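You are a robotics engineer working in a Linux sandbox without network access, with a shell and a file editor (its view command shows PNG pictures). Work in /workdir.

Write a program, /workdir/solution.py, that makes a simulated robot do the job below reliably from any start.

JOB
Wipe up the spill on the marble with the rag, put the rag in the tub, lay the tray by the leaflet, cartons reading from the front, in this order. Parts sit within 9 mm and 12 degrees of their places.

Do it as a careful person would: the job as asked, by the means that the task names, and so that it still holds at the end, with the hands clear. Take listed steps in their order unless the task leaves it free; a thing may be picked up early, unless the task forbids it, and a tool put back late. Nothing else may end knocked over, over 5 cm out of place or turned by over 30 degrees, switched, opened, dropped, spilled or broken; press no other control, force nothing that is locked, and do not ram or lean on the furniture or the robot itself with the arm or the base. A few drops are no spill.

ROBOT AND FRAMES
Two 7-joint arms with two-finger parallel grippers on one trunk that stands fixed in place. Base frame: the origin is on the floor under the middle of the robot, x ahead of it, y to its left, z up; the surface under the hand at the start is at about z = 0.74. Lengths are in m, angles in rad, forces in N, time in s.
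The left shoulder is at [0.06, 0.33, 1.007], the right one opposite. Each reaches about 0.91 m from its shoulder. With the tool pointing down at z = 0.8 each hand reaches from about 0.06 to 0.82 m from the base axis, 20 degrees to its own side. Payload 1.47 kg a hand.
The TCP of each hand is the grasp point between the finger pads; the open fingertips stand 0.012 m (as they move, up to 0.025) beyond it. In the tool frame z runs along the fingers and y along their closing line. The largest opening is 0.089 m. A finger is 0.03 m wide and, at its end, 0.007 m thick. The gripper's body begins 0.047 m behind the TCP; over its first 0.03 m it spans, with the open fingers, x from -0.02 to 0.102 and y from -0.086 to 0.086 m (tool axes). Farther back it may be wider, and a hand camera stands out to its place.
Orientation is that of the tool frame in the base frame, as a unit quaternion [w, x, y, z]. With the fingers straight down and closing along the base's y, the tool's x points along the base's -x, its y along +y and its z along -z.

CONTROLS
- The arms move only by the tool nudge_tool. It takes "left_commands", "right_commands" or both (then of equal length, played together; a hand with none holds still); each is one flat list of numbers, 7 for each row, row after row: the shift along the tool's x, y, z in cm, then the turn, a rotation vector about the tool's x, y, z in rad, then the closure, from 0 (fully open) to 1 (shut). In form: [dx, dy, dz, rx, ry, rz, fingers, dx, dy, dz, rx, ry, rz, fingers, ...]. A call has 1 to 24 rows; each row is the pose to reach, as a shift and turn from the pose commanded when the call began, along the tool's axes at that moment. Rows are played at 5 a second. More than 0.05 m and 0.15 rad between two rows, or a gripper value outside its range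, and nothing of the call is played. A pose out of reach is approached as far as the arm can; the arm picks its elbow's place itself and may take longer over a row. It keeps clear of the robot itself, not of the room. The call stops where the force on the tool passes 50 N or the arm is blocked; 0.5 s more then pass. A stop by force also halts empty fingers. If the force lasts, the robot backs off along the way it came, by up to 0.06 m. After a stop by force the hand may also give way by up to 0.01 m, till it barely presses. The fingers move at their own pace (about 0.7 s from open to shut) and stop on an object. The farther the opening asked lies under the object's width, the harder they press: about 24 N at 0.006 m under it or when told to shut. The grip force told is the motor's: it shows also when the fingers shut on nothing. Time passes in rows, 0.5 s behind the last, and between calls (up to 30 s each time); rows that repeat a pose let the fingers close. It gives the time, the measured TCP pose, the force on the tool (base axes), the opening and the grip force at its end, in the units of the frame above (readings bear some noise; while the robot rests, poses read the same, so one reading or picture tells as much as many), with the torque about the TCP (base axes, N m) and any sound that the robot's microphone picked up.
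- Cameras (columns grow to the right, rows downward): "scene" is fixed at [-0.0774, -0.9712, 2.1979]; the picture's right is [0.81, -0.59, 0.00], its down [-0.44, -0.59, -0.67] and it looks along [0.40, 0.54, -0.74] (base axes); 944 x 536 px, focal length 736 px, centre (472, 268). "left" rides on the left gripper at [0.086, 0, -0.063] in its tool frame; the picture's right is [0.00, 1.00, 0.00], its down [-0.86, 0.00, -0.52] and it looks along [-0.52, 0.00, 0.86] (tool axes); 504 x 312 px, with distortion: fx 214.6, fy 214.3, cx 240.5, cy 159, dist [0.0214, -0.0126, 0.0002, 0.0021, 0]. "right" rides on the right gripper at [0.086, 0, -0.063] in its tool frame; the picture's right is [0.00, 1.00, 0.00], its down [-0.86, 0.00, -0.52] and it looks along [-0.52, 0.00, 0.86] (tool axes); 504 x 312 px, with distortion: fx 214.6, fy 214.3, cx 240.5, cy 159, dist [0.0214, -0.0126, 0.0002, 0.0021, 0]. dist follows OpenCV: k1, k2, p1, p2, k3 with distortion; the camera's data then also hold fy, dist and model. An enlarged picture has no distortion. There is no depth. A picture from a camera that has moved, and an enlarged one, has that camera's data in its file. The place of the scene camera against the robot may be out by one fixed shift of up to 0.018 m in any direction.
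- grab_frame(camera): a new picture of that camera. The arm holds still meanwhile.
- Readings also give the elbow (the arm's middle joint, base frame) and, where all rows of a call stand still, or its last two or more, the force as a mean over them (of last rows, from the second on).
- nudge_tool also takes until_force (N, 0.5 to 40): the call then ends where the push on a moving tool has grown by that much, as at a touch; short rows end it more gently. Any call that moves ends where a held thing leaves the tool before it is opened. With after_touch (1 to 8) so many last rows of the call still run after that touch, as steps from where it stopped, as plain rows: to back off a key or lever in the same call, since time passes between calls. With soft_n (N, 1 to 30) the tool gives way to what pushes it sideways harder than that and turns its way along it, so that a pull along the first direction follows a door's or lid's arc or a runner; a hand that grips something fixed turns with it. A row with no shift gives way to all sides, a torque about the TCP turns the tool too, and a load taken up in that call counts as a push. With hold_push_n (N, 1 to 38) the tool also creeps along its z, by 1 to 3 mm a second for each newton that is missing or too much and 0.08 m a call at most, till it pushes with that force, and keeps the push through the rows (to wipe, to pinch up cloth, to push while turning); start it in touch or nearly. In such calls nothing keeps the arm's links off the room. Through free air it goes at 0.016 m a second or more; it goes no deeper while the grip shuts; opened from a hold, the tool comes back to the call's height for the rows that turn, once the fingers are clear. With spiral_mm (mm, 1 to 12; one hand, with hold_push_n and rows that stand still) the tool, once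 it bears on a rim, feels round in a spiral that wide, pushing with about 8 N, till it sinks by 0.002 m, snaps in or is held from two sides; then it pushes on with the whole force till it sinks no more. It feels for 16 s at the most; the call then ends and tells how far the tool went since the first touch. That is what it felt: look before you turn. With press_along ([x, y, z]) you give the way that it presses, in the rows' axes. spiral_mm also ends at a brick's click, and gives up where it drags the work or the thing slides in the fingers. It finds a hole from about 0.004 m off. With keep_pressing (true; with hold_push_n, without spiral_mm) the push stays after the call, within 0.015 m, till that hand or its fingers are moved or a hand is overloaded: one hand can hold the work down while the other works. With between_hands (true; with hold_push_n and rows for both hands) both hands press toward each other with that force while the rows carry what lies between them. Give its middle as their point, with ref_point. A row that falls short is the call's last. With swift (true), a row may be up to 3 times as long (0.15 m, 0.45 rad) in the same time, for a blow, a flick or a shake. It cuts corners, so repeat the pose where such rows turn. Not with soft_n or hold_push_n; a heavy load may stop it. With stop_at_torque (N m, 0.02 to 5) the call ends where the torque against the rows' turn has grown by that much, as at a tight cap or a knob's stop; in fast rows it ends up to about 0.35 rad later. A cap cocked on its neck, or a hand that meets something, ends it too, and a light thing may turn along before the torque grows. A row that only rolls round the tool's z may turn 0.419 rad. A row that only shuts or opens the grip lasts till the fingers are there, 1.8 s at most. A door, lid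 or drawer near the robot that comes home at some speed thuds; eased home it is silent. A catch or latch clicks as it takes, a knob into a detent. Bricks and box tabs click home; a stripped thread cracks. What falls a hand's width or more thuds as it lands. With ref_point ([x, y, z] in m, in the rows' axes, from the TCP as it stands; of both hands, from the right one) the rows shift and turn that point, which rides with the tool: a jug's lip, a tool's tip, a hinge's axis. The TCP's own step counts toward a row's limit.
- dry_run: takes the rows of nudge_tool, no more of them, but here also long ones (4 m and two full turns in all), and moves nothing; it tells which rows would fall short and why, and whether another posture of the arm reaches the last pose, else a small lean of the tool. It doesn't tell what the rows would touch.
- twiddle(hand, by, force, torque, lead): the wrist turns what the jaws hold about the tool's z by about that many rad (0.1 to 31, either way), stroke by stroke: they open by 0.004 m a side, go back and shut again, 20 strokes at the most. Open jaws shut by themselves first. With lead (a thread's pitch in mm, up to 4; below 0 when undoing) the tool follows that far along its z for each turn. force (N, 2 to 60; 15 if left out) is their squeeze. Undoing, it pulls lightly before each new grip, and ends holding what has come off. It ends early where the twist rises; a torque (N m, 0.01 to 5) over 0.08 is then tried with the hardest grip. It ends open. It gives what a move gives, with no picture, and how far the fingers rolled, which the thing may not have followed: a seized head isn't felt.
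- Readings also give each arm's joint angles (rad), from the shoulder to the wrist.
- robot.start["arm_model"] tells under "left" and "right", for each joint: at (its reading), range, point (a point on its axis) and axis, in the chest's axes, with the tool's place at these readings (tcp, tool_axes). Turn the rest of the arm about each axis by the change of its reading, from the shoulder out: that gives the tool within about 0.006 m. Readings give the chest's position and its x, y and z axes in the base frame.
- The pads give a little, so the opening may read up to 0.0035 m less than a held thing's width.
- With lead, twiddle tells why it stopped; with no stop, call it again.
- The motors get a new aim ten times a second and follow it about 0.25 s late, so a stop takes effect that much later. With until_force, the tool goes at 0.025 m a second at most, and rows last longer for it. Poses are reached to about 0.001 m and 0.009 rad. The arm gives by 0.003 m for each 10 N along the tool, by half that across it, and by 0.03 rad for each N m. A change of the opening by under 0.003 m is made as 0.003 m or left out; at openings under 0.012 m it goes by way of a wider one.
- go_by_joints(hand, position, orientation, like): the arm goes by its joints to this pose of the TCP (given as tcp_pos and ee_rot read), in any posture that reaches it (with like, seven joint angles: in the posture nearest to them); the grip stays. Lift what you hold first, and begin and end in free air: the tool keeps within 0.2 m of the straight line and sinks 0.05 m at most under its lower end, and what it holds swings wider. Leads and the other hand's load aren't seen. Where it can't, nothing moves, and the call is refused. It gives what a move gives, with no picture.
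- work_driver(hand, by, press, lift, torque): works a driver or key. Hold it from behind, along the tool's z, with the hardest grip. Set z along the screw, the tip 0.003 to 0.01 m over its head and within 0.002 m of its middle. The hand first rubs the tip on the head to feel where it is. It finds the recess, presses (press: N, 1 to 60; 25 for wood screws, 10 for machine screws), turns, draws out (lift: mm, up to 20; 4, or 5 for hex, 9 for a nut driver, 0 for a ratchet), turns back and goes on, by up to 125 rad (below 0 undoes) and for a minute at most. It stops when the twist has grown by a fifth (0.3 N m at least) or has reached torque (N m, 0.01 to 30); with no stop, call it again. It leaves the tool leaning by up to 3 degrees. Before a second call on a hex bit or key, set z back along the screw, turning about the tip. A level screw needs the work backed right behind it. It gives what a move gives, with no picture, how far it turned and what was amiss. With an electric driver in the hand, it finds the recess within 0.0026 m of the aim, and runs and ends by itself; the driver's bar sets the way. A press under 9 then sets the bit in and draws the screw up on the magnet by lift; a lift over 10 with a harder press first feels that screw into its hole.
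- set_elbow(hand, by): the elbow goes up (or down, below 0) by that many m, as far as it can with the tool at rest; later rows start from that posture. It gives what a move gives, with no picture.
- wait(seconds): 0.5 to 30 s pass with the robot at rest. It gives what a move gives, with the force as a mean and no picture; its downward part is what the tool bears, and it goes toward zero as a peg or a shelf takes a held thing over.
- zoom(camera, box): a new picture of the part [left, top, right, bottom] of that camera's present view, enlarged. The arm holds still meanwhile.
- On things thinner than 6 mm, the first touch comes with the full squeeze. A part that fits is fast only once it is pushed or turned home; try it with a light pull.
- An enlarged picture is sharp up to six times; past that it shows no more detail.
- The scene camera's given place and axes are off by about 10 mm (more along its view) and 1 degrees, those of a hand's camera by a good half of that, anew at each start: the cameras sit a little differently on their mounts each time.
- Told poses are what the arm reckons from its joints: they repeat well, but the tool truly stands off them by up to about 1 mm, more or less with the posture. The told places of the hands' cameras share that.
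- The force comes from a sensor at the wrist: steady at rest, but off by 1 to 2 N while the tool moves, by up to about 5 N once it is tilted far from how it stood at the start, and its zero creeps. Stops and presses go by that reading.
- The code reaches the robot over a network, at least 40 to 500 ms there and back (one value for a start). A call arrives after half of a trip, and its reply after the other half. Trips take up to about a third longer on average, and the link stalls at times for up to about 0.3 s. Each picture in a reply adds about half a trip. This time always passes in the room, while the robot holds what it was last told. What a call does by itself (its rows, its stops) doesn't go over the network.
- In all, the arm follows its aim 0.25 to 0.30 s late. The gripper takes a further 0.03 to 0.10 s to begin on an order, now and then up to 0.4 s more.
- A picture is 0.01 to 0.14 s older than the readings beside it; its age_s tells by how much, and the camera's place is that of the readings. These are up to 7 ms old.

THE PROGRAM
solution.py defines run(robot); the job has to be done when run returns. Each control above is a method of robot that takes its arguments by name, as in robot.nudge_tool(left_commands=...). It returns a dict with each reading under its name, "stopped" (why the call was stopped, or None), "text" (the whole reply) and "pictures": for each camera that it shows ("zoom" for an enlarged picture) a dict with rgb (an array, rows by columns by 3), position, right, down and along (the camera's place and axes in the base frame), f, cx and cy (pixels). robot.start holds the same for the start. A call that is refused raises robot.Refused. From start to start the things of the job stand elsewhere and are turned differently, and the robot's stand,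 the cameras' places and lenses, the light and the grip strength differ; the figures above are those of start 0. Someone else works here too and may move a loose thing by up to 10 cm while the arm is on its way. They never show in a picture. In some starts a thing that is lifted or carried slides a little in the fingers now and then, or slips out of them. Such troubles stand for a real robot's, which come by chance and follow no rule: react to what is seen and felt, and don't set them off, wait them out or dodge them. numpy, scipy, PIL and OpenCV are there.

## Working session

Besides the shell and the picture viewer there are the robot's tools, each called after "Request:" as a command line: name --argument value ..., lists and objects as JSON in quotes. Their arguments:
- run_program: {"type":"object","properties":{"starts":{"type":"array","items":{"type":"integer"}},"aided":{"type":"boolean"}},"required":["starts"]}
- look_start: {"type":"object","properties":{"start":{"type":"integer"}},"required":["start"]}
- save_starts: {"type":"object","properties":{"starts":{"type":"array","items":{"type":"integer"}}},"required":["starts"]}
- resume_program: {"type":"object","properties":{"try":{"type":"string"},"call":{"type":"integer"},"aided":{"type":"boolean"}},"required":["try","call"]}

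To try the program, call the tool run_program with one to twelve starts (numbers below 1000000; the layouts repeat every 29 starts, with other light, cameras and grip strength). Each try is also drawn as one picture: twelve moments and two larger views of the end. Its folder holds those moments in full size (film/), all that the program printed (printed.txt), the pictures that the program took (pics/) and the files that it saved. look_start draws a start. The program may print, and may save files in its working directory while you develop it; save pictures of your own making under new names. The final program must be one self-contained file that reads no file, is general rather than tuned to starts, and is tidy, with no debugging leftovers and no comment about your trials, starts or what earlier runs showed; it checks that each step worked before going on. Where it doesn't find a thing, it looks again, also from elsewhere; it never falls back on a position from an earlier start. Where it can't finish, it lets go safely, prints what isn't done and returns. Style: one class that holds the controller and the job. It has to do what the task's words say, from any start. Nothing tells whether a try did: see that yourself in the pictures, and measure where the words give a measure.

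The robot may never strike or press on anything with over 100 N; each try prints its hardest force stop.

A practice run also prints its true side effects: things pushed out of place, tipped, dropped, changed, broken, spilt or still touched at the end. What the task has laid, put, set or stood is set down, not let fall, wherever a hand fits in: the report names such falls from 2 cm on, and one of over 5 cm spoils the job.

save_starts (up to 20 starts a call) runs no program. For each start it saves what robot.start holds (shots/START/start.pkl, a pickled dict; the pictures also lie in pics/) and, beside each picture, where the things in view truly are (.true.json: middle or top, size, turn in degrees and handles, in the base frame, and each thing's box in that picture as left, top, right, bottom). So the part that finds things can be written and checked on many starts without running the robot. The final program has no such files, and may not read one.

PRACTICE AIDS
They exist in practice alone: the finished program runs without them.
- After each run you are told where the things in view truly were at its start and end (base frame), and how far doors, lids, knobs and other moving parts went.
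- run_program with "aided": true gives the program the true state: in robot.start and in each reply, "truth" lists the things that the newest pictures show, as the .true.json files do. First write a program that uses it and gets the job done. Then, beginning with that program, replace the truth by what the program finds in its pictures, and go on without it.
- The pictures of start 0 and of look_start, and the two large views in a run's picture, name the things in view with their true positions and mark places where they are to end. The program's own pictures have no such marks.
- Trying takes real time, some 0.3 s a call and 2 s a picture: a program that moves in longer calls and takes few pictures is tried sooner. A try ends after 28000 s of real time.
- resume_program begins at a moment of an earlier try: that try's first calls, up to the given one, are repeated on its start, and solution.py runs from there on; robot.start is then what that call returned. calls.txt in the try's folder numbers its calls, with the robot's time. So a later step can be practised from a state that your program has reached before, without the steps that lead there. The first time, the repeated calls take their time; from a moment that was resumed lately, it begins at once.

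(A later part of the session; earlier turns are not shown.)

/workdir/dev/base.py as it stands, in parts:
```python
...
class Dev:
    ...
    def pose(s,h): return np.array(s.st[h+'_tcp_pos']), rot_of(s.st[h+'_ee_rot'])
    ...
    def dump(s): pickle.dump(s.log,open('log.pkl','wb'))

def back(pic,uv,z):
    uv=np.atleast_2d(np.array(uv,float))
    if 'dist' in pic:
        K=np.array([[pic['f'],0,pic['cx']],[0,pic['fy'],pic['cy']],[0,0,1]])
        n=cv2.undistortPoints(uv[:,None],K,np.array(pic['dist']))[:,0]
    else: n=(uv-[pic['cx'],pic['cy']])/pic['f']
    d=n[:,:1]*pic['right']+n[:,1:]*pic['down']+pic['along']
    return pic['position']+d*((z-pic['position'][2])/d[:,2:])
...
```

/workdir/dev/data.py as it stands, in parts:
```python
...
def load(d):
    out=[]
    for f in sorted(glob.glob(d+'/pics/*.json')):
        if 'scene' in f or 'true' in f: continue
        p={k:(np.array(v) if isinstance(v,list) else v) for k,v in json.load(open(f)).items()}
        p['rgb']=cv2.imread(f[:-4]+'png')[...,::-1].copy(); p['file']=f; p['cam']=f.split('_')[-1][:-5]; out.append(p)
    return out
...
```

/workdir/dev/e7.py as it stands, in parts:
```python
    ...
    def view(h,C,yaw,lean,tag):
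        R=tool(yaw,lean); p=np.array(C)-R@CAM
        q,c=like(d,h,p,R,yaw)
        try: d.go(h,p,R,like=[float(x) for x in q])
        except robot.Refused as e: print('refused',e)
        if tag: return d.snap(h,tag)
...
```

View /workdir/tmp/a.png

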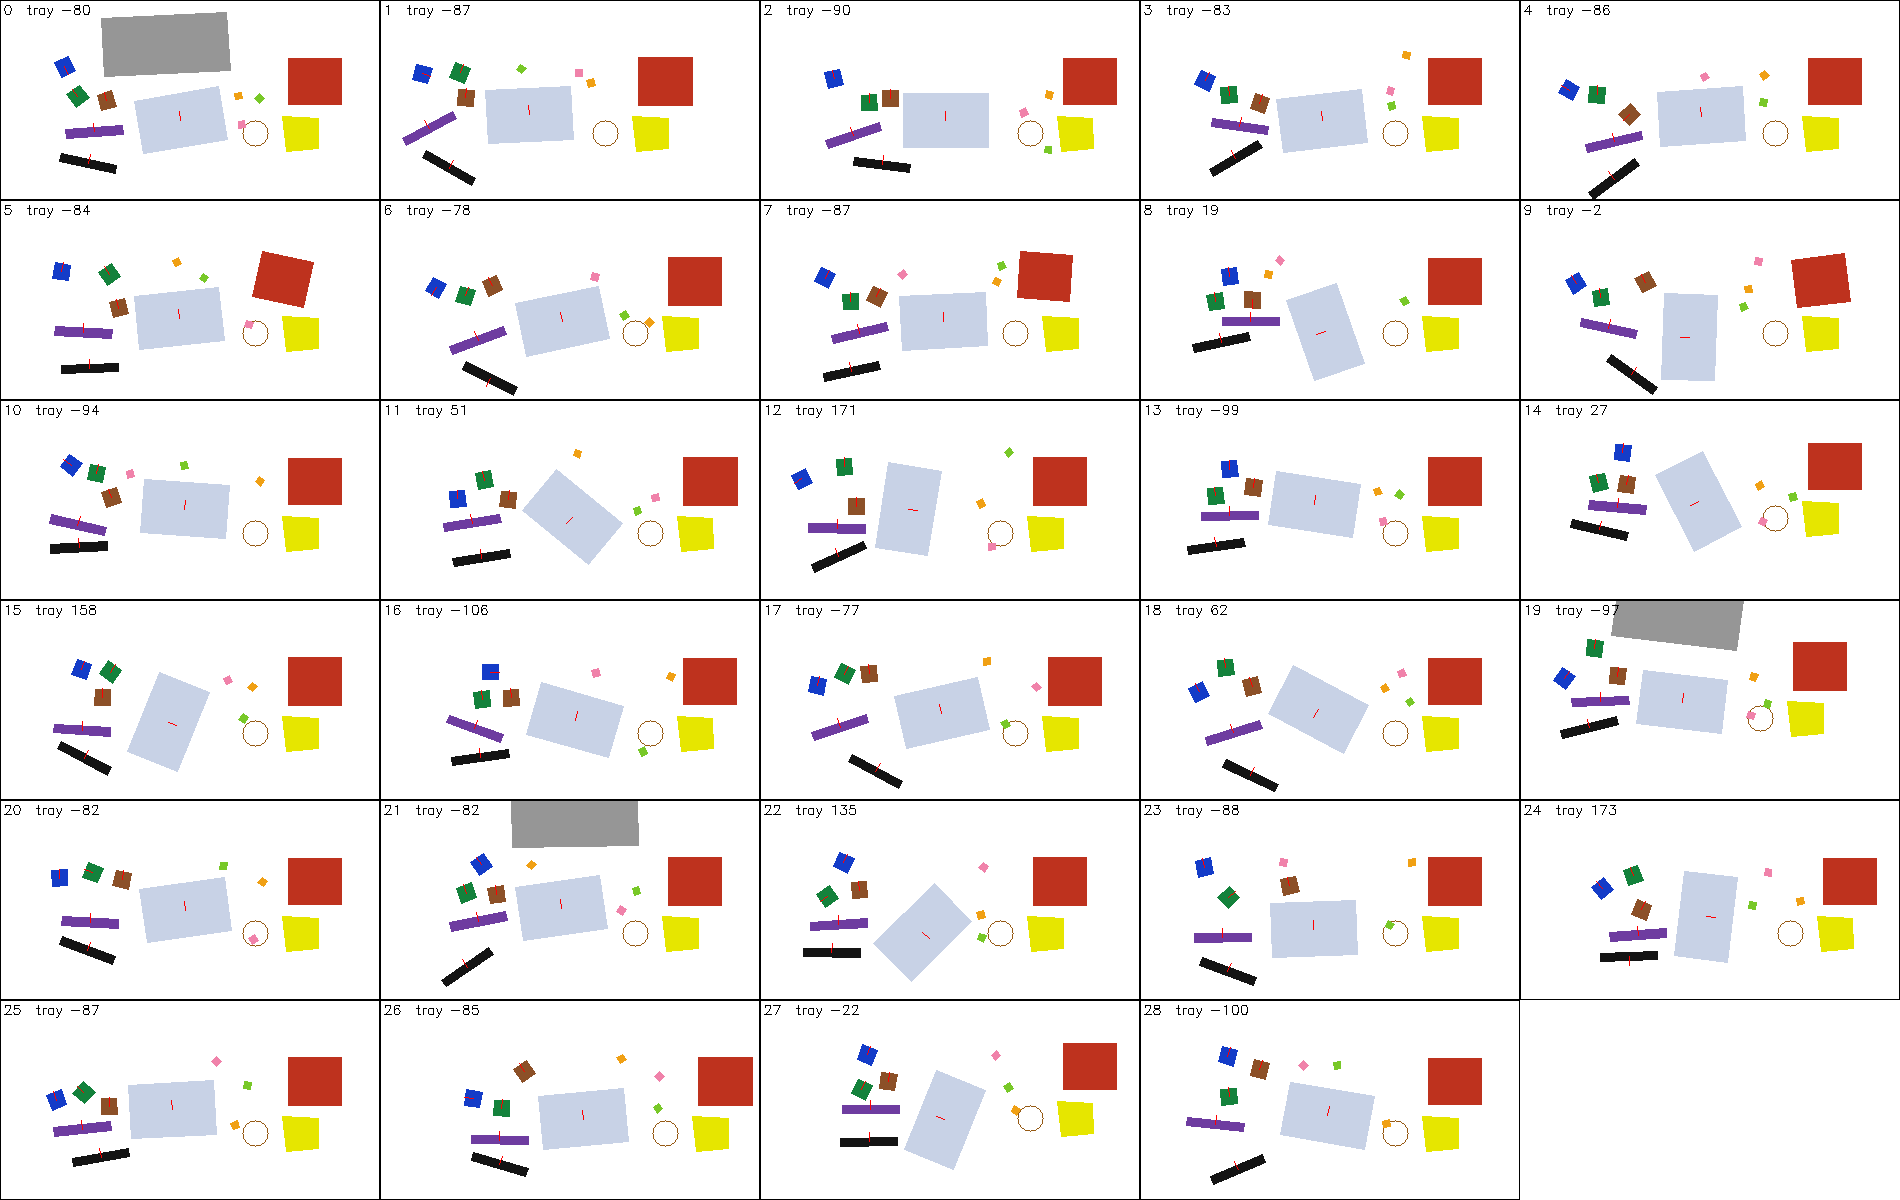

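```bash
mkdir -p /workdir/src && cd /workdir && cat > src/a_head.py <<'E'
"""Wipe up the spill, put the rag in the tub, and lay the guest tray as its leaflet shows."""
import itertools
from types import SimpleNamespace

import cv2
import numpy as np
from scipy.optimize import least_squares
from scipy.spatial.transform import Rotation

PI = np.pi
TABLE = 0.74

# The robot. A tool pose is (x, y, z, yaw, lean): the jaws close along a level line, at yaw = pi the
# hand's camera is on the far side, and a lean above 0 raises the camera.
SIDE = {"left": 1, "right": -1}
SHOULDER = {hand: np.array([0.06, 0.33 * side, 1.007]) for hand, side in SIDE.items()}
CAMERA = np.array([0.086, 0.0, -0.063])
WIDEST = 0.0887
TIP_BY_OPENING = ([0.0, 0.022, 0.036, 0.052, 0.062, WIDEST], [0.0244, 0.0254, 0.0244, 0.0225, 0.0207, 0.0122])

# The things: their sizes by kind, and for each its kind and colour (hue, its spread, least saturation).
SIZE = {"long": (0.19, 0.028, 0.018), "small": (0.052, 0.053, 0.018), "bottle": (0.023, 0.023, 0.058),
        "tray": (0.284, 0.178, 0.016), "tub": (0.18, 0.16, 0.04), "rag": (0.115, 0.115, 0.024),
        "leaflet": (0.42, 0.193, 0.265)}
KIND = {"tray": "tray", "tub": "tub", "rag": "rag", "leaflet": "leaflet", "dental kit": "long", "comb": "long",
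        "sewing kit": "small", "shower cap": "small", "soap": "small",
        "bath gel": "bottle", "conditioner": "bottle", "shampoo": "bottle"}
COLOUR = {"tray": (224, 35, 0.075), "tub": (8, 9, 0.4), "rag": (62, 10, 0.6), "spill": (35, 9, 0.4),
          "comb": (262, 16, 0.22), "sewing kit": (145, 28, 0.24), "shower cap": (21, 11, 0.28),
          "soap": (228, 16, 0.36), "bath gel": (40, 10, 0.42), "conditioner": (340, 20, 0.2),
          "shampoo": (88, 16, 0.32)}
LOGO = {"long": (-0.0595, 0.0035, 0.0054), "small": (0.0, 0.0125, 0.0056)}    # x, y and radius of the printed ring
TRAY_FLOOR = 0.003

# The leaflet's plan, in the order of its steps: places on the tray, x to the right and y to the back.
PLACES = {"dental kit": (0.022, -0.0087), "comb": (0.022, -0.055),
          "sewing kit": (0.089, 0.044), "shower cap": (0.022, 0.044), "soap": (-0.045, 0.044),
          "bath gel": (-0.106, -0.048), "conditioner": (-0.106, 0.0), "shampoo": (-0.106, 0.048)}
FRONT = -PI / 2                                                              # yaw of what reads from the robot
# Coloured patches of the leaflet's print: from its middle to the right, and up its face from the foot.
PRINT = [("soap", 0.113, 0.081), ("shower cap", 0.146, 0.081), ("sewing kit", 0.180, 0.081), ("comb", 0.142, 0.037),
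         ("comb", -0.028, 0.050), ("soap", -0.024, 0.078), ("shower cap", 0.002, 0.069), ("sewing kit", 0.025, 0.061)]
LEAFLET_SLOPE = np.radians(54)


def wrap(angle, period=2 * PI):
    return (angle + period / 2) % period - period / 2


def frame(position=(0, 0, 0), yaw=0.0, pitch=0.0):
    """A 4 x 4 pose, turned about z and then about its own y."""
    c, s, cp, sp = np.cos(yaw), np.sin(yaw), np.cos(pitch), np.sin(pitch)
    x, y, z = position
    return np.array([[c * cp, -s, c * sp, x], [s * cp, c, s * sp, y], [-sp, 0, cp, z], [0, 0, 0, 1.0]])


def yaw_of(pose):
    return np.arctan2(-pose[0, 1], pose[1, 1])


def tool_frame(pose):
    return frame(pose[:3], pose[3], PI + pose[4])


def tool_pose(matrix):
    return np.array([*matrix[:3, 3], yaw_of(matrix), np.arctan2(matrix[2, 0], -matrix[2, 2])])


def apply(pose, points):
    return np.asarray(points) @ pose[:3, :3].T + pose[:3, 3]


def resting(name, xy, yaw=0.0, floor=TABLE):
    """The pose of a thing's middle when it stands upright at xy."""
    return frame((xy[0], xy[1], floor + SIZE[KIND[name]][2] / 2), yaw)


def gap(a, b):
    """How far apart two poses are, seen from above."""
    return np.linalg.norm(a[:2, 3] - b[:2, 3])


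def ring(length, width, radius, z, steps=5):
    """The outline of a level rectangle with round corners."""
    points = []
    for k, (i, j) in enumerate(((1, 1), (-1, 1), (-1, -1), (1, -1))):
        for a in np.linspace(k * PI / 2, (k + 1) * PI / 2, steps if radius else 1):
            points.append((i * (length / 2 - radius) + radius * np.cos(a),
                           j * (width / 2 - radius) + radius * np.sin(a), z))
    return np.array(points)


def circle(radius, z):
    angles = np.linspace(0, 2 * PI, 20, endpoint=False)
    return np.c_[radius * np.cos(angles), radius * np.sin(angles), np.full(20, z)]


def block(xs, ys, zs):
    return np.array(list(itertools.product(xs, ys, zs)), float)


# Points that span what is seen of each kind in its own colour; of a bottle that is the body under the black cap.
HULL = {kind: block(*[(-s / 2, s / 2) for s in SIZE[kind]]) for kind in ("long", "small", "rag")}
HULL["tray"] = np.r_[ring(0.284, 0.178, 0.028, 0.0065), ring(0.272, 0.166, 0.022, -0.008)]
HULL["tub"] = np.r_[ring(0.18, 0.16, 0.01, 0.02), ring(0.176, 0.156, 0.01, -0.02)]
HULL["bottle"] = np.r_[circle(0.0115, -0.029), circle(0.0115, 0.013)]
CAP = np.r_[circle(0.0095, 0.015), circle(0.0095, 0.029)]


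def tip_length(opening):
    return np.interp(opening, *TIP_BY_OPENING)


def finger_blocks(opening):
    """Convex pieces, in the tool frame, that hold the fingers and their links."""
    tip, half = tip_length(opening), opening / 2
    pieces = []
    for s in (-1, 1):
        def level(z, width, inner, outer):
            return block((-width, width), (s * inner, s * outer), (z,))
        knuckle = level(tip - 0.036, 0.016, half, half + 0.017)
        root = level(tip - 0.062, 0.017, max(half - 0.018, 0), half + 0.03)
        pieces += [np.r_[level(tip, 0.011, half, half + 0.007), level(tip - 0.018, 0.015, half, half + 0.009), knuckle],
                   np.r_[knuckle, root]]
    return pieces


def project(view, points):
    local = (np.asarray(points) - view.position) @ view.axes
    return view.centre + view.f * local[..., :2] / np.maximum(local[..., 2:], 0.005)


def unproject(view, pixels, z):
    """Where the sight lines through these pixels meet the level z."""
    flat = (np.asarray(pixels, float) - view.centre) / view.f
    rays = np.concatenate([flat, np.ones_like(flat[..., :1])], -1) @ view.axes.T
    return view.position + rays * (z - view.position[2]) / np.minimum(rays[..., 2:], -0.05)


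def sample(image, pixels):
    """The image's values at these pixels; 0 outside it."""
    grid = np.asarray(pixels, np.float32)
    values = cv2.remap(image.astype(np.float32), grid.reshape(-1, grid.shape[-2], 2), None, cv2.INTER_LINEAR)
    return values.reshape(grid.shape[:-1])


def outline(view, points):
    return cv2.convexHull(np.clip(project(view, points), -1e4, 1e4).astype(np.float32))[:, 0]


def painted(view, points):
    """The mask of the pixels that the hull of these points covers."""
    mask = np.zeros(view.rgb.shape[:2], np.uint8)
    cv2.fillConvexPoly(mask, np.round(outline(view, points) * 16).astype(np.int32), 1, shift=4)
    return mask > 0


def morph(mask, operation, radius):
    kernel = cv2.getStructuringElement(cv2.MORPH_ELLIPSE, (2 * radius + 1,) * 2)
    return cv2.morphologyEx(mask.astype(np.uint8), operation, kernel) > 0


def blur(image, sigma):
    return cv2.GaussianBlur(image.astype(np.float32), (0, 0), sigma)


def blobs(mask, least):
    """The connected parts of a mask, largest first."""
    count, labels, stats, _ = cv2.connectedComponentsWithStats(mask.astype(np.uint8))
    order = sorted(range(1, count), key=lambda k: -stats[k, 4])
    return [labels == k for k in order[:12] if stats[k, 4] >= least]


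def pixels_of(mask):
    return np.argwhere(mask)[:, ::-1].astype(float)


def straighten(picture):
    """A picture without distortion, with the camera's place as it is told."""
    rgb, f = picture["rgb"], picture["f"]
    valid = np.ones(rgb.shape[:2], np.uint8)
    if picture.get("dist") is not None:
        lens = np.array([[f, 0, picture["cx"]], [0, picture.get("fy", f), picture["cy"]], [0, 0, 1]])
        ideal = np.array([[f, 0, picture["cx"]], [0, f, picture["cy"]], [0, 0, 1]])
        maps = cv2.initUndistortRectifyMap(lens, np.array(picture["dist"]), None, ideal, rgb.shape[1::-1], cv2.CV_32FC1)
        rgb = cv2.remap(rgb, *maps, cv2.INTER_LINEAR, borderMode=cv2.BORDER_REPLICATE)
        valid = cv2.remap(valid, *maps, cv2.INTER_NEAREST)
    return SimpleNamespace(rgb=rgb, valid=valid > 0, f=f, centre=np.array([picture["cx"], picture["cy"]]),
                           position=np.array(picture["position"]),
                           axes=np.array([picture["right"], picture["down"], picture["along"]]).T)


def remount(view, mount):
    """The view as it is when the camera sits off its told place by mount (shift and turn in its own axes)."""
    return SimpleNamespace(**{**vars(view), "position": view.position + view.axes @ mount[:3],
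                              "axes": view.axes @ Rotation.from_rotvec(mount[3:]).as_matrix()})


def add_colours(view, white):
    """Adds hue, saturation, brightness and brightness against the surroundings; white is the marble's colour."""
    view.balanced = blur(view.rgb, 0.7) / white.astype(np.float32) + 0.01
    view.hue, view.saturation, view.value = cv2.split(cv2.cvtColor(view.balanced, cv2.COLOR_RGB2HSV))
    plain = (view.valid & (view.saturation < 0.2) & (view.value > 0.4))[::4, ::4]
    spread = 0.035 * view.f / 4 / (view.position[2] - TABLE)
    around = (blur(view.value[::4, ::4] * plain, spread) + 0.01) / (blur(plain, spread) + 0.01)
    view.shade = view.value / cv2.resize(around, view.value.shape[::-1])
    view.masks = {}
    return view


def colour_mask(view, name):
    if name not in view.masks:
        if name in COLOUR:
            hue, spread, least = COLOUR[name]
            mask = (abs(wrap(view.hue - hue, 360)) < spread) & (view.saturation > least) & (view.shade > 0.1)
            if name == "tray":
                mask = morph(mask & (view.saturation < 0.26) & (view.shade > 0.55), cv2.MORPH_OPEN, 1)
        else:
            mask = (view.shade < 0.3) & (view.value * view.saturation < 0.07)
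        view.masks[name] = mask & view.valid
    return view.masks[name]
E
cat > tmp/v1.py <<'E'
import sys,pickle,json; sys.path.insert(0,'dev'); sys.path.insert(0,'src')
from a_head import *
D=pickle.load(open('tmp/D.pkl','rb'))
print(len(D), [k for k in D[0]['raw']])
def views():
    for s in sorted({p['start'] for p in D}):
        for h in SIDE:
            Q=[p for p in D if p['start']==s and p['hand']==h]
            white=np.median(np.concatenate([p['rgb'][:200].reshape(-1,3) for p in Q[1:4]]),0)
            for p in Q:
                v=straighten(p['raw']); 
                Rt=v.axes@np.linalg.inv(np.array([[0,1,0],[-0.8556,0,-0.5176],[-0.5176,0,0.8556]]).T)
                T=np.eye(4); T[:3,:3]=Rt; T[:3,3]=v.position-Rt@CAMERA
                v=remount(v,p['mount']); v.tool=T
                for b in finger_blocks(WIDEST): v.valid&=~morph(painted(v,apply(T,b)),cv2.MORPH_DILATE,2)
                v.T=p['T']; v.start=s; v.hand=h; v.file=p['file']; v.white=white
                yield add_colours(v,white)
PAL={'tray':(200,200,255),'tub':(255,0,0),'rag':(255,255,0),'spill':(140,90,0),'comb':(160,0,255),'sewing kit':(0,140,60),'shower cap':(200,110,70),'soap':(0,0,255),'bath gel':(255,170,0),'conditioner':(255,120,200),'shampoo':(140,255,0),'dental kit':(0,255,255)}
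def lab(v):
    o=(v.rgb*0.5).astype(np.uint8); o[~v.valid]=o[~v.valid]//2+np.array([60,0,0],np.uint8)
    for n,c in PAL.items(): o[colour_mask(v,n)]=c
    return o
def sheet(ims,cols,f='tmp/a.png'):
    ims=[cv2.resize(i,(504,312)) for i in ims]
    while len(ims)%cols: ims.append(ims[0]*0)
    cv2.imwrite(f,np.vstack([np.hstack(ims[i:i+cols]) for i in range(0,len(ims),cols)])[...,::-1])
if __name__=='__main__':
    V=list(views()); rng=np.random.default_rng(int(sys.argv[1])); ims=[]
    for k in rng.choice(len(V),8,replace=False):
        v=V[k]; ims+=[v.rgb,lab(v)]; print(v.file)
    sheet(ims,4)
E
python tmp/v1.py 0
```

```text
168 ['position', 'right', 'down', 'along', 'f', 'cx', 'cy', 'fy', 'dist', 'model', 'age_s', 'rgb', 'file', 'cam']
runs/010_start30/pics/000_left.json
runs/011_start0/pics/000_right.json
runs/011_start0/pics/017_left.json
runs/011_start16/pics/008_right.json
runs/011_start8/pics/010_right.json
runs/011_start8/pics/025_zoom.json
runs/011_start0/pics/028_left.json
runs/011_start21/pics/014_left.json
```

View /workdir/tmp/a.png

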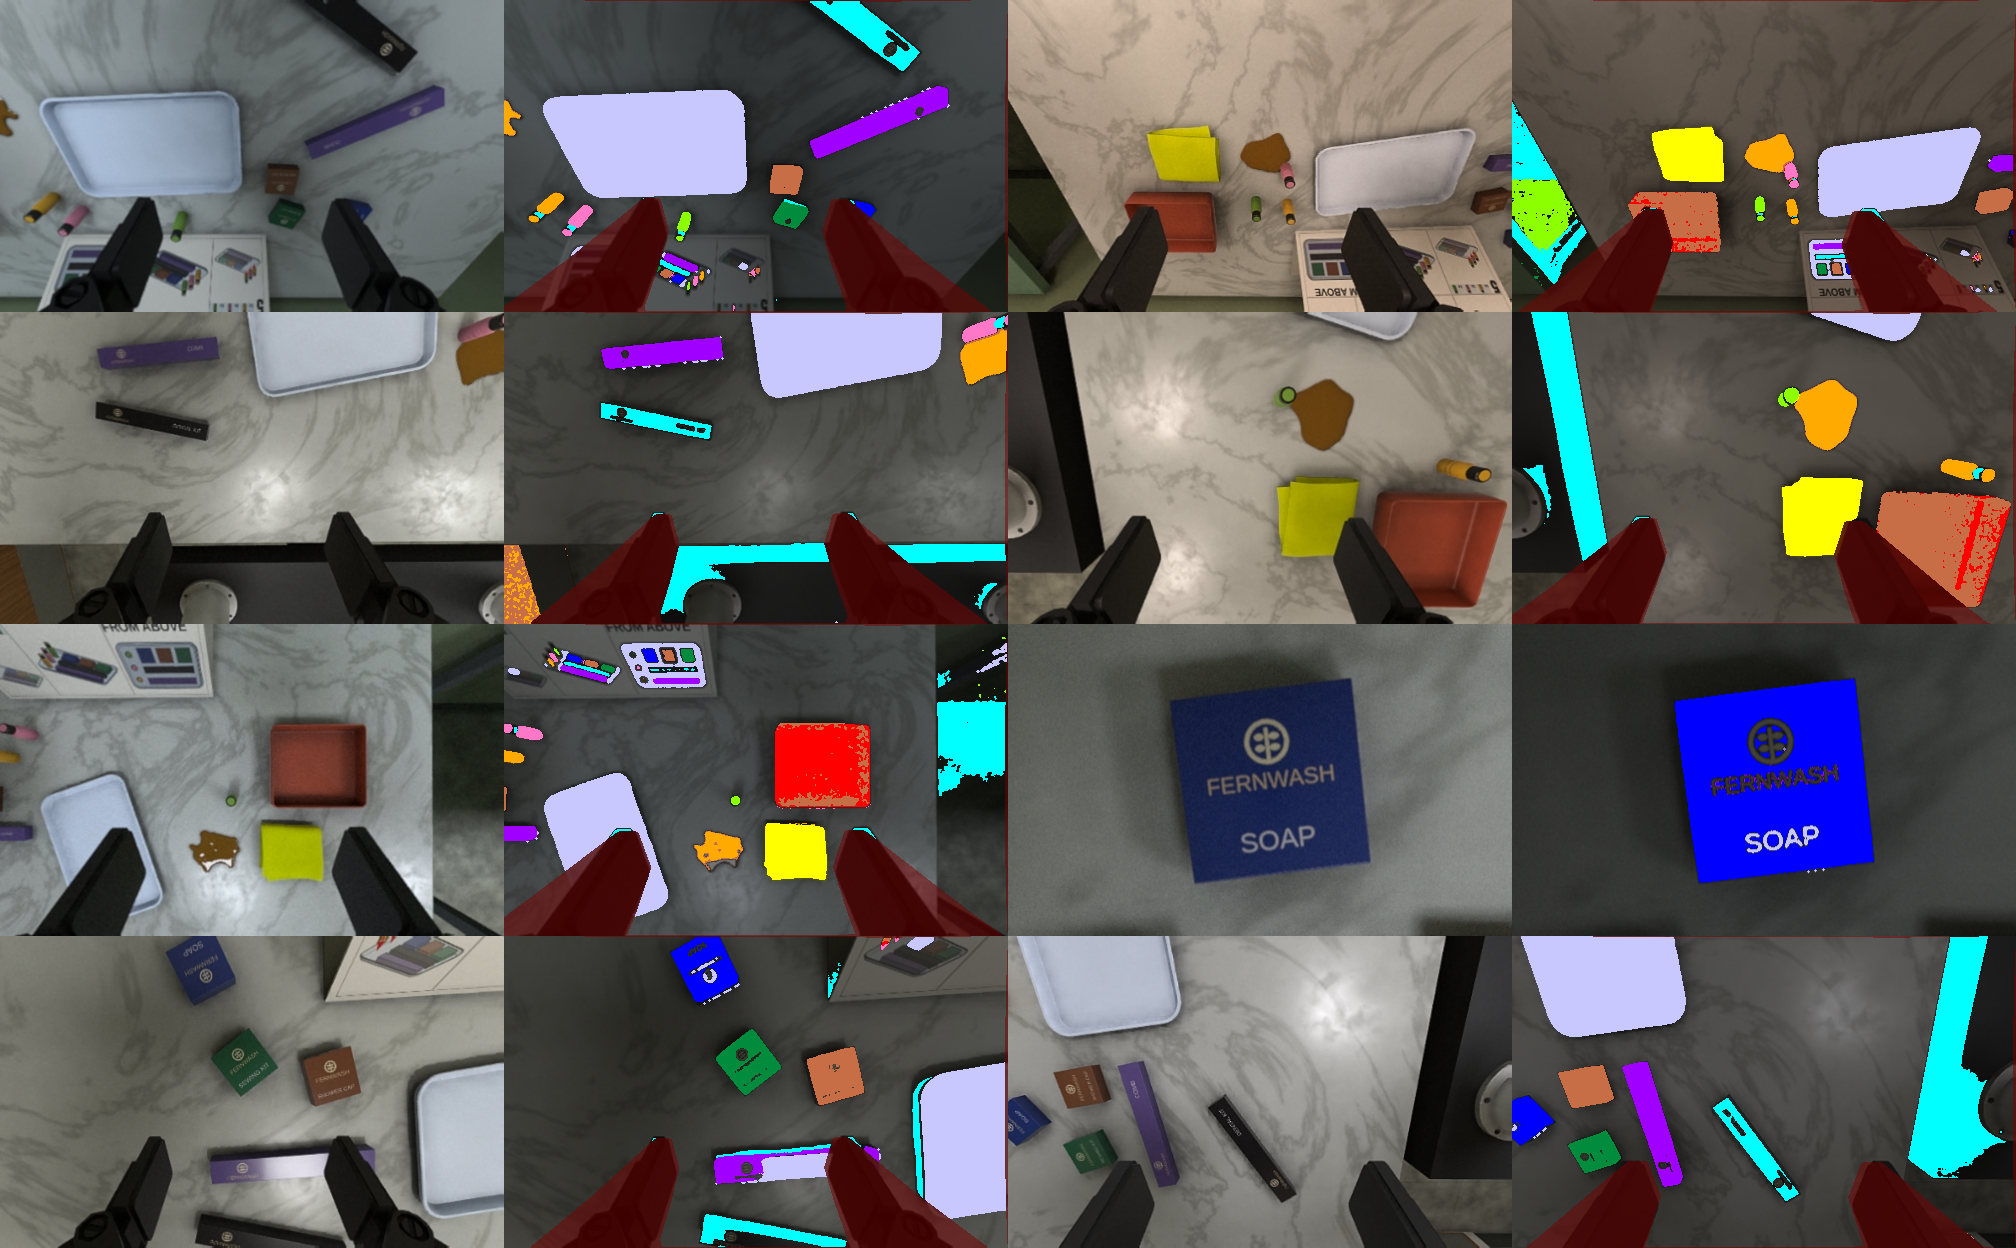

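```bash
cd /workdir && sed -i 's/level(tip, 0.011, half, half + 0.007)/level(tip, 0.015, half, half + 0.007)/' src/a_head.py && cat > src/b_see.py <<'E'


def calibrate(views, middle):
    """How a hand's camera sits on its mount: the correction under which the marble's veins agree in all views.

    Returns the correction and the miss that is left, in m."""
    step, count, radius = 0.0015, 440, 18
    ticks = (np.arange(count) - count / 2) * step
    grid = np.stack(np.broadcast_arrays(middle[0] + ticks[:, None], middle[1] + ticks[None, :], TABLE), -1)
    bare = [morph(v.valid & (v.saturation < 0.12) & (v.shade > 0.5) & (v.rgb.max(2) < 250), cv2.MORPH_ERODE, 3)
            for v in views]
    mount, left_over = np.zeros(6), np.inf
    for reach in (26, 6, 3):
        placed, maps, pairs = [remount(v, mount) for v in views], [], []
        for view, mask in zip(placed, bare):
            pixels = project(view, grid)
            level, weight = sample(np.log(view.value), pixels), sample(mask, pixels)
            fine, coarse = (blur(level * weight, s) / (blur(weight, s) + 1e-4) for s in (1.2, 5))
            maps.append((np.clip(fine - coarse, -0.06, 0.06) * weight, weight))
        for i, j in itertools.combinations(range(len(views)), 2):
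            for u, v in itertools.product(range(radius + reach, count - radius - reach, 14), repeat=2):
                patch = np.s_[u - radius:u + radius + 1, v - radius:v + radius + 1]
                if maps[i][1][patch].mean() < 0.97 or maps[j][1][patch].mean() < 0.9 or maps[i][0][patch].std() < 0.005:
                    continue
                wide = radius + reach
                score = cv2.matchTemplate(maps[j][0][u - wide:u + wide + 1, v - wide:v + wide + 1], maps[i][0][patch],
                                          cv2.TM_CCOEFF_NORMED)
                k, m = np.unravel_index(score.argmax(), score.shape)
                if score[k, m] > 0.72 and 0 < min(k, m) and max(k, m) < 2 * reach:
                    peak = [(a - c) / (2 * (a - 2 * b + c)) for a, b, c in (score[k - 1:k + 2, m], score[k, m - 1:m + 2])]
                    twin = grid[u, v] + step * np.array([k + peak[0] - reach, m + peak[1] - reach, 0])
                    pairs.append((i, j, *project(placed[i], grid[u, v]), *project(placed[j], twin)))
        if len(pairs) < 30:
            return mount, np.inf
        pairs = np.array(pairs)
        index, rows = pairs[:, :2].astype(int), np.arange(len(pairs))

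        def misses(x):
            spots = np.array([unproject(remount(v, x), pairs[:, 2:].reshape(-1, 2, 2), TABLE) for v in views])
            apart = spots[index[:, 0], rows, 0, :2] - spots[index[:, 1], rows, 1, :2]
            return np.r_[apart.ravel() * 1000, x[:3] / 0.01, x[3:] / 0.02]

        for loss in ("soft_l1", "cauchy"):
            result = least_squares(misses, mount, loss=loss, f_scale=0.5, x_scale=0.01)
            mount, left_over = result.x, np.median(abs(result.fun)) / 1000
    return mount, left_over


def find_leaflet(views):
    """The leaflet's pose, from the coloured patches of its print; None if they are not seen."""
    marks = np.array([(u, v * np.cos(LEAFLET_SLOPE) - SIZE["leaflet"][1] / 2, TABLE + v * np.sin(LEAFLET_SLOPE))
                      for _, u, v in PRINT])
    patches = [[np.array([pixels_of(b).mean(0) for b in blobs(colour_mask(view, name), 6)] + [(-1e4, -1e4)])
                for name, _, _ in PRINT] for view in views]

    def misses(poses):
        c, s = np.cos(poses[:, 2]), np.sin(poses[:, 2])
        columns = []
        for k, (x, y, z) in enumerate(marks):
            points = np.c_[poses[:, 0] + c * x - s * y, poses[:, 1] + s * x + c * y, np.full(len(poses), z)]
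            for view, seen in zip(views, patches):
                columns.append(np.linalg.norm(project(view, points)[:, None] - seen[k], axis=2).min(1))
        return np.minimum(np.array(columns).T, 8)

    poses = block(np.arange(0.6, 1.15, 0.01), np.arange(-0.3, 0.6, 0.01), FRONT + np.arange(-0.6, 0.61, 0.1))
    for span in (0.003, 0.001):
        best = poses[misses(poses).sum(1).argmin()]
        poses = best + block(*[np.arange(-6, 7) * span] * 2, np.arange(-6, 7) * span * 5)
    best = poses[misses(poses).sum(1).argmin()]
    found = misses(best[None]).reshape(len(marks), -1).min(1) < 3
    return resting("leaflet", best[:2], best[2]) if found.sum() >= 5 else None


def millimetre(view, pose):
    """Pixels to a millimetre at this pose."""
    return 0.001 * view.f / max((pose[:3, 3] - view.position) @ view.axes[:, 2], 0.02)


def share_seen(view, points):
    """The part of the hull of these points that is in the picture and not behind a finger."""
    if ((points - view.position) @ view.axes[:, 2]).min() < 0.01:
        return 0.0
    return min(1.0, (painted(view, points) & view.valid).sum() / (cv2.contourArea(outline(view, points)) + 1e-6))


def edge_points(view, blob, sharp_only):
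    """The points of a blob's border that are the thing's own edge, and not a finger's, a glare's or the picture's."""
    border = np.concatenate(cv2.findContours(blob.astype(np.uint8), cv2.RETR_EXTERNAL, cv2.CHAIN_APPROX_NONE)[0])[:, 0]
    free = morph(np.pad(view.valid, 1), cv2.MORPH_ERODE, 3)[1:-1, 1:-1]
    border = border[free[border[:, 1], border[:, 0]]]
    if sharp_only and len(border):
        contrast = cv2.morphologyEx(np.log(view.balanced), cv2.MORPH_GRADIENT, np.ones((5, 5))).max(2)
        contrast = contrast[border[:, 1], border[:, 0]]
        border = border[contrast > 0.35 * np.percentile(contrast, 70)]
    return border[::max(1, len(border) // 300)].astype(float)


def fit_outline(view, hull, edges, pose, give):
    """Moves a pose till the hull's outline lies on the edge points; give is how free each shift and turn is.

    Returns the pose and the part of the points that lie on the outline."""
    give = np.array(give, float)
    unit = max(1.0, 0.8 * millimetre(view, pose))

    def moved(x):
        change, result = np.zeros(6), pose.copy()
        change[give > 0] = x * give[give > 0]
        result[:3, :3] = Rotation.from_rotvec(change[3:]).as_matrix() @ pose[:3, :3]
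        result[:3, 3] += change[:3]
        return result

    def misses(x):
        pixels = project(view, apply(moved(x), hull))
        corners = pixels[cv2.convexHull(pixels.astype(np.float32), returnPoints=False)[:, 0]]
        sides = np.roll(corners, -1, 0) - corners
        normals = sides[:, ::-1] * (1, -1) / (np.linalg.norm(sides, axis=1)[:, None] + 1e-9)
        return np.r_[((edges @ normals.T - (corners * normals).sum(1)).max(1) + 0.5) / unit, x]

    x = np.zeros((give > 0).sum())
    for loss, scale in (("soft_l1", 2.0), ("cauchy", 1.0)):
        result = least_squares(misses, x, loss=loss, f_scale=scale, max_nfev=30, ftol=1e-4)
        x = result.x
    return moved(x), np.mean(abs(result.fun[:len(edges)]) < 2.2)


def filled(blob):
    borders = cv2.findContours(blob.astype(np.uint8), cv2.RETR_EXTERNAL, cv2.CHAIN_APPROX_NONE)[0]
    return cv2.drawContours(np.zeros(blob.shape, np.uint8), borders, -1, 1, -1) > 0


def overlap(view, blob, points):
    """How well a blob and the hull of these points agree, from 0 to 1."""
    model = painted(view, points) & view.valid
    rim = morph(model, cv2.MORPH_GRADIENT, 1)
    return (model & blob & ~rim).sum() / max(1, ((model | blob) & ~rim).sum())


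def rectangle(points):
    """Middle, sides (the longer first) and yaw of the smallest rectangle round these points, seen from above."""
    middle, sides, angle = cv2.minAreaRect((points[:, :2] * 1000).astype(np.float32))
    return np.array(middle) / 1000, np.sort(sides)[::-1] / 1000, np.radians(angle) + (sides[0] < sides[1]) * PI / 2


def sight_shapes(view, name, floor_at):
    """Fits a box-like thing to each patch of its colour; yields (pose, agreement from 0 to 1)."""
    kind = KIND[name]
    length, width, height = SIZE[kind]
    scale = 0.001 * view.f / (view.position[2] - TABLE)
    mask = morph(colour_mask(view, name), cv2.MORPH_CLOSE, max(1, int(1.5 * scale)))
    for blob in blobs(mask, 0.08 * length * width * 1e6 * scale ** 2):
        blob = filled(blob) & view.valid
        middle, sides, yaw = rectangle(unproject(view, pixels_of(blob), TABLE + height / 2))
        edges = edge_points(view, blob, kind in ("long", "small"))
        if sides[0] > 1.3 * length + 2 * height or sides[1] < 0.5 * width or len(edges) < 20:
            continue
        pose = resting(name, middle, yaw, floor_at(middle))
        if kind == "rag":
            yield pose, min(1.0, blob.sum() / painted(view, apply(pose, HULL[kind])).sum() / 0.5)
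            continue
        fits = [fit_outline(view, HULL[kind], edges, pose @ frame(yaw=turn), (0.05, 0.05, 0, 0, 0, 0.5))
                for turn in {"small": (0, PI / 4), "long": (0,)}.get(kind, (0, PI / 2))]
        pose, on_edge = max(fits, key=lambda fit: fit[1])
        yield pose, min(overlap(view, blob, apply(pose, HULL[kind])), on_edge + 0.1)


def match_bottle(view, name, pose):
    """Shifts a bottle's pose to where its body, black cap and coloured top fit best; gives (pose, agreement)."""
    colour = (colour_mask(view, name) * np.clip(view.shade / 0.3, 0, 1)).astype(np.float32)
    dark = np.clip((0.75 - view.shade) / 0.45, 0, 1).astype(np.float32)
    for reach in (22, 5, 0):
        body, cap, top = (painted(view, apply(pose, points)) for points in (HULL["bottle"], CAP, circle(0.0068, 0.029)))
        top &= (view.position - apply(pose, (0, 0, 0.029))) @ pose[:3, 2] > 0
        cap &= ~top
        body &= ~cap & ~top
        if min(cap.sum(), (body | top).sum()) < 5:
            return pose, 0.0
        halo = morph(body | cap, cv2.MORPH_DILATE, max(2, int(3 * millimetre(view, pose)))) & ~(body | cap | top)
        if reach:
            x, y, w, h = cv2.boundingRect(halo.astype(np.uint8))
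            pad = int(reach * millimetre(view, pose)) + 1
            score = sum(cv2.matchTemplate(np.pad(image, pad)[y:y + h + 2 * pad, x:x + w + 2 * pad],
                                          weights[y:y + h, x:x + w].astype(np.float32), cv2.TM_CCORR)
                        for image, weights in ((colour, 0.5 * body + 1.0 * top - 0.5 * cap - 0.3 * halo),
                                               (dark, 1.0 * cap - 1.0 * top - 0.3 * halo)))
            shift = np.array(np.unravel_index(score.argmax(), score.shape))[::-1] - pad
            anchor = apply(pose, (0, 0, 0.022))
            pose = frame(unproject(view, project(view, anchor) + shift, anchor[2]) - anchor) @ pose
    own = (body | top) & view.valid
    if not own.any() or not (cap & view.valid).any():
        return pose, 0.0
    contrast = 1 - np.median(view.value[cap & view.valid]) / np.percentile(view.value[own], 70)
    return pose, min(colour[own].mean() + 0.1, contrast + 0.5, 1.35 - colour[halo].mean(), 1.0)


def sight_bottles(view, name, floor_at):
    """Fits a bottle, standing and lying, to each patch of its colour; yields (pose, agreement from 0 to 1)."""
    scale = 0.001 * view.f / (view.position[2] - TABLE)
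    for blob in blobs(colour_mask(view, name) & (view.shade > 0.3), 40 * scale ** 2):
        for height in (0.025, 0.058):
            middle, sides, yaw = rectangle(unproject(view, pixels_of(blob), TABLE + height))
            if sides[0] < (0.1 if height < 0.05 else 0.03):
                yield match_bottle(view, name, resting(name, middle, 0, floor_at(middle)))
        middle, sides, yaw = rectangle(unproject(view, pixels_of(blob), TABLE + 0.012))
        if 0.03 < sides[0] < 0.08 and sides[1] < 0.04:
            for turn in (0, PI):
                pose, agreement = match_bottle(view, name, frame((*middle, floor_at(middle) + 0.0115), yaw + turn, PI / 2))
                yield pose, agreement - 0.05


def read_print(view, name, pose):
    """Turns a carton's pose so that its logo is where the print has it; None if the logo is not plain to see."""
    x, y, radius = LOGO[KIND[name]]
    top, ink = SIZE[KIND[name]][2] / 2, view.balanced.min(2)
    turned = [pose @ frame(yaw=turn) for turn in np.arange(0, 2 * PI, PI if KIND[name] == "long" else PI / 2)]
    centres = block(*[c + np.arange(-4, 5) * 0.0005 for c in (x, y)], (top,))[:, None]
    scores = []
    for candidate in turned:
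        on, off = (sample(ink, project(view, apply(candidate, centres + circle(r, 0)))) for r in (radius, radius + 0.0022))
        scores.append(np.percentile((on - off) / (on + off + 0.05), 25, axis=1).max())
    second, best = np.sort(scores)[-2:]
    return turned[int(np.argmax(scores))] if best > 0.07 and best > 2.5 * second else None
E
cat > tmp/v2.py <<'E'
import sys,pickle,json,time; sys.path.insert(0,'tmp')
exec(open('tmp/v1.py').read().split("if __name__")[0]); exec(open('src/b_see.py').read())
TN={'tray':'guest tray','tub':'tub','rag':'rag','leaflet':'leaflet'}
def tn(n): return TN.get(n, n+(' bottle' if KIND[n]=='bottle' else ' carton'))
def tpose(T,n):
    t=T.get(tn(n))
    if t: return resting(n,t.get('centre',t.get('top')),np.radians(t.get('yaw',0)))
PER={'small':PI/2,'long':PI,'tray':PI,'tub':PI}
if __name__=='__main__':
    V=list(views()); out=[]
    for i,v in enumerate(V):
        t0=time.time()
        for n,k in KIND.items():
            if k=='leaflet': continue
            P=tpose(v.T,n)
            if P is None: continue
            ts=share_seen(v,apply(P,HULL[k])); 
            c=[(p,a,share_seen(v,apply(p,HULL[k]))) for p,a in (sight_bottles if k=='bottle' else sight_shapes)(v,n,lambda xy:TABLE)]
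            rp=None
            for p,a,s in c:
                if k in LOGO and gap(p,P)<0.01 and s>0.9:
                    r=read_print(v,n,p); rp='none' if r is None else ('ok' if abs(wrap(yaw_of(r)-yaw_of(P)))<0.3 else 'WRONG')
            out.append(dict(i=i,n=n,ts=ts,mm=millimetre(v,P),rp=rp,zoom='zoom' in v.file,start='000_' in v.file,c=[((p[:2,3]-P[:2,3])*1000,np.degrees(wrap(yaw_of(p)-yaw_of(P),PER[k])) if k in PER else 0,a,s,p[2,2]>0.5,p[:2,3]) for p,a,s in c]))
    pickle.dump(out,open('tmp/out.pkl','wb')); print(time.time()-t0)
E
cat > tmp/v3.py <<'E'
import pickle,numpy as np,collections
O=pickle.load(open('tmp/out.pkl','rb'))
for n in dict.fromkeys(o['n'] for o in O):
    E=[];miss=[];false=[]
    for o in O:
        if o['n']!=n: continue
        g=[c for c in o['c'] if c[2]>0.8 and c[3]>0.8]
        near=[c for c in g if np.hypot(*c[0])<30]
        if near:
            c=max(near,key=lambda c:c[2]); E.append([*c[0],c[1],c[2],o['i'],c[4]])
        elif o['ts']>0.9: miss.append((o['i'],round(max([c[2] for c in o['c'] if np.hypot(*c[0])<30]+[0]),2)))
        false+=[(o['i'],round(c[2],2),tuple(c[5].round(2).tolist())) for c in g if np.hypot(*c[0])>=30]
    E=np.array(E); d=np.hypot(E[:,0],E[:,1])
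    print(n,len(E),'mean',E[:,:2].mean(0).round(1),'d50/90/max',np.percentile(d,[50,90,100]).round(1),'worst',int(E[d.argmax(),4]),'yaw max',abs(E[:,2]).max().round(1),'agree10',np.percentile(E[:,3],10).round(2),'lying',E[E[:,5]==0,4])
    print('   miss',[(a,float(b)) for a,b in miss]); print('   false',[(a,float(b),c) for a,b,c in false][:6],len(false))
    r=collections.Counter((o['zoom'],round(o['mm']),o['rp']) for o in O if o['n']==n and o['rp'])
    if r: print('   print',sorted(r.items()))
E
time python tmp/v2.py && python tmp/v3.py
```

```text
168 ['position', 'right', 'down', 'along', 'f', 'cx', 'cy', 'fy', 'dist', 'model', 'age_s', 'rgb', 'file', 'cam']
0.23396849632263184
tray 43 mean [0.5 0.4] d50/90/max [1.3 3.7 5.4] worst 67 yaw max 0.7 agree10 0.97 lying []
   miss [(97, 0.0), (101, 0.55), (140, 0.0), (157, 0.0), (164, 0.0), (165, 0.0)]
   false [] 0
tub 31 mean [ 2.2 -0.5] d50/90/max [2.9 6.1 8.7] worst 0 yaw max 0.8 agree10 0.9 lying []
   miss []
   false [] 0
rag 56 mean [-3.5  1.4] d50/90/max [ 4.  14.8 25.8] worst 99 yaw max 0.0 agree10 1.0 lying []
   miss []
   false [] 0
dental kit 8 mean [ 1.1 -2.2] d50/90/max [ 3.4 11.8 28.9] worst 122 yaw max 1.5 agree10 0.81 lying []
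   miss [(0, 0.68), (8, 0.39), (17, 0.54), (18, 0.58), (19, 0.35), (20, 0.63), (21, 0.23), (34, 0.55), (35, 0.51), (36, 0.5), (40, 0.41), (42, 0.7), (43, 0.7), (51, 0.58), (53, 0.72), (57, 0.41), (59, 0.65), (60, 0.61), (68, 0.57), (72, 0.59), (74, 0.55), (76, 0.35), (77, 0.35), (85, 0.61), (86, 0.64), (87, 0.53), (103, 0.67), (110, 0.58), (111, 0.57), (119, 0.63), (123, 0.54), (127, 0.51), (128, 0.55), (138, 0.55), (144, 0.71), (145, 0.54), (146, 0.69), (152, 0.68), (153, 0.34), (154, 0.51), (160, 0.65), (161, 0.26), (162, 0.44)]
   false [(2, 0.96, (0.19, -0.16)), (19, 0.87, (0.19, -0.15)), (53, 0.83, (0.19, -0.15)), (65, 0.98, (0.19, 0.19)), (70, 1.0, (0.19, -0.17)), (87, 0.88, (0.19, -0.15))] 9
   print [((False, 0, 'none'), 1), ((False, 0, 'ok'), 4), ((False, 1, 'WRONG'), 1), ((False, 1, 'none'), 9), ((False, 1, 'ok'), 25)]
comb 68 mean [ 0.2 -0.6] d50/90/max [ 1.4  2.1 27.5] worst 163 yaw max 1.1 agree10 0.93 lying []
   miss [(56, 0.74), (57, 0.64), (58, 0.73), (74, 0.69), (90, 0.69), (91, 0.68), (108, 0.62), (126, 0.62)]
   false [] 0
   print [((False, 0, 'none'), 3), ((False, 0, 'ok'), 11), ((False, 1, 'none'), 2), ((False, 1, 'ok'), 47), ((True, 2, 'ok'), 8)]
sewing kit 60 mean [0.6 0.8] d50/90/max [1.6 3.  7.1] worst 131 yaw max 12.5 agree10 0.87 lying []
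   miss [(5, 0.0), (42, 0.77), (90, 0.72), (92, 0.65)]
   false [] 0
   print [((False, 0, 'none'), 3), ((False, 0, 'ok'), 15), ((False, 1, 'none'), 2), ((False, 1, 'ok'), 39)]
shower cap 82 mean [1.4 0.8] d50/90/max [ 1.8  3.6 15.6] worst 29 yaw max 10.6 agree10 0.9 lying []
   miss [(22, 0.67), (39, 0.24), (56, 0.12), (73, 0.3), (91, 0.0), (107, 0.0), (125, 0.0)]
   false [(64, 0.88, (0.73, -0.3))] 1
   print [((False, 0, 'none'), 6), ((False, 0, 'ok'), 19), ((False, 1, 'none'), 5), ((False, 1, 'ok'), 52)]
soap 56 mean [0.7 0.9] d50/90/max [1.5 3.7 7. ] worst 34 yaw max 16.4 agree10 0.86 lying []
   miss [(24, 0.76), (40, 0.72), (41, 0.66), (63, 0.78)]
   false [] 0
   print [((False, 0, 'none'), 5), ((False, 0, 'ok'), 12), ((False, 1, 'none'), 3), ((False, 1, 'ok'), 28), ((True, 3, 'ok'), 8)]
bath gel 55 mean [ 2.2 -0.3] d50/90/max [ 2.7  5.  20.4] worst 98 yaw max 0.0 agree10 0.84 lying [98.]
   miss [(33, 0.699999988079071), (38, 0.7900000214576721), (67, 0.7400000095367432), (101, 0.7799999713897705), (135, 0.6800000071525574)]
   false [(21, 0.95, (0.68, -0.29)), (34, 0.9100000262260437, (0.79, 0.28)), (51, 0.9200000166893005, (0.75, -0.13)), (80, 0.8899999856948853, (0.77, -0.27)), (85, 0.8999999761581421, (0.77, -0.12)), (97, 0.8799999952316284, (0.77, -0.07))] 10
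conditioner 50 mean [2.2 0.1] d50/90/max [ 2.4  4.  29.1] worst 140 yaw max 0.0 agree10 0.84 lying [140.]
   miss [(16, 0.7799999713897705), (55, 0.7799999713897705), (67, 0.6800000071525574), (89, 0.6899999976158142), (101, 0.7099999785423279), (135, 0.7900000214576721), (145, 0.800000011920929), (149, 0.7900000214576721), (165, 0.7400000095367432)]
   false [(34, 0.9200000166893005, (0.84, 0.23)), (51, 0.9100000262260437, (0.61, -0.14)), (68, 0.9200000166893005, (0.8, -0.04)), (131, 0.8199999928474426, (0.8, -0.12)), (136, 0.9200000166893005, (0.79, 0.01)), (160, 0.9300000071525574, (0.61, -0.16))] 6
shampoo 42 mean [ 2.3 -0.5] d50/90/max [ 2.6  4.8 22.6] worst 136 yaw max 0.0 agree10 0.81 lying [136.]
   miss [(16, 0.699999988079071), (21, 0.7099999785423279), (31, 0.7900000214576721), (33, 0.5799999833106995), (38, 0.7599999904632568), (50, 0.6800000071525574), (63, 0.7599999904632568), (67, 0.6800000071525574), (72, 0.7599999904632568), (84, 0.4399999976158142), (89, 0.7900000214576721), (101, 0.6100000143051147), (118, 0.6800000071525574), (135, 0.7300000190734863), (137, 0.7599999904632568), (148, 0.7599999904632568), (152, 0.7099999785423279), (153, 0.7300000190734863), (156, 0.800000011920929), (157, 0.6200000047683716), (158, 0.7699999809265137), (165, 0.7900000214576721)]
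   false [(0, 0.8399999737739563, (0.7, -0.19)), (51, 0.9300000071525574, (0.71, -0.25)), (102, 0.9399999976158142, (0.72, -0.19)), (145, 0.8799999952316284, (0.84, -0.16)), (148, 0.800000011920929, (0.86, -0.12))] 5
real	0m47.323s
user	0m42.907s
sys	0m6.044s
```

```bash
cd /workdir && cat > tmp/v4.py <<'E'
import sys
exec(open('tmp/v2.py').read().split("\nif __name__")[0])
def crop(v,n,P,S=200):
    k=KIND[n]; H=np.r_[HULL[k],CAP] if k=='bottle' else HULL[k]
    uv=project(v,apply(P,H)); c=(uv.max(0)+uv.min(0))/2; r=(uv.max(0)-uv.min(0)).max()*0.62+4; z=S/2/r
    M=np.array([[z,0,S/2-z*c[0]],[0,z,S/2-z*c[1]]])
    a=cv2.warpAffine(v.rgb,M,(S,S),flags=cv2.INTER_CUBIC); a=(255*(a/255.)**0.7).astype(np.uint8)
    m=cv2.warpAffine(colour_mask(v,n).astype(np.uint8),M,(S,S),flags=cv2.INTER_NEAREST)>0
    b=a//2; b[m]+=np.array([0,90,90],np.uint8)
    def dr(p,col):
        for h in ([HULL[k],CAP,circle(0.0068,0.029)] if k=='bottle' else [H]):
            cv2.polylines(b,[np.round((outline(v,apply(p,h))@M[:,:2].T+M[:,2])*16).astype(np.int32)],True,col,1,cv2.LINE_AA,4)
    dr(P,(255,255,0))
    c=sorted((sight_bottles if k=='bottle' else sight_shapes)(v,n,lambda xy:TABLE),key=lambda c:(gap(c[0],P)>0.04,-c[1]))
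    if c: dr(c[0][0],(255,0,0)); cv2.putText(b,'%.2f'%c[0][1],(2,12),0,0.4,(255,255,255))
    return np.vstack([a,b])
if __name__=='__main__':
    V=list(views()); ims=[]
    for a in sys.argv[1:]:
        n,ii=a.split(':'); n=[k for k in KIND if k.startswith(n)][0]
        for i in ii.split(','):
            v=V[int(i)]; im=crop(v,n,tpose(v.T,n)); cv2.putText(im,i,(2,12),0,0.4,(255,255,0)); ims.append(im)
    while len(ims)%8: ims.append(ims[0]*0)
    cv2.imwrite('tmp/a.png',np.vstack([np.hstack(ims[i:i+8]) for i in range(0,len(ims),8)])[...,::-1])
E
python tmp/v4.py dental:0,8,19,21,35,57,76,122 sham:16,33,50,84,101,157 bath:135 cond:67 tray:97,140,67 sew:5,131 shower:39,29 soap:34
```

```text
168 ['position', 'right', 'down', 'along', 'f', 'cx', 'cy', 'fy', 'dist', 'model', 'age_s', 'rgb', 'file', 'cam']
```

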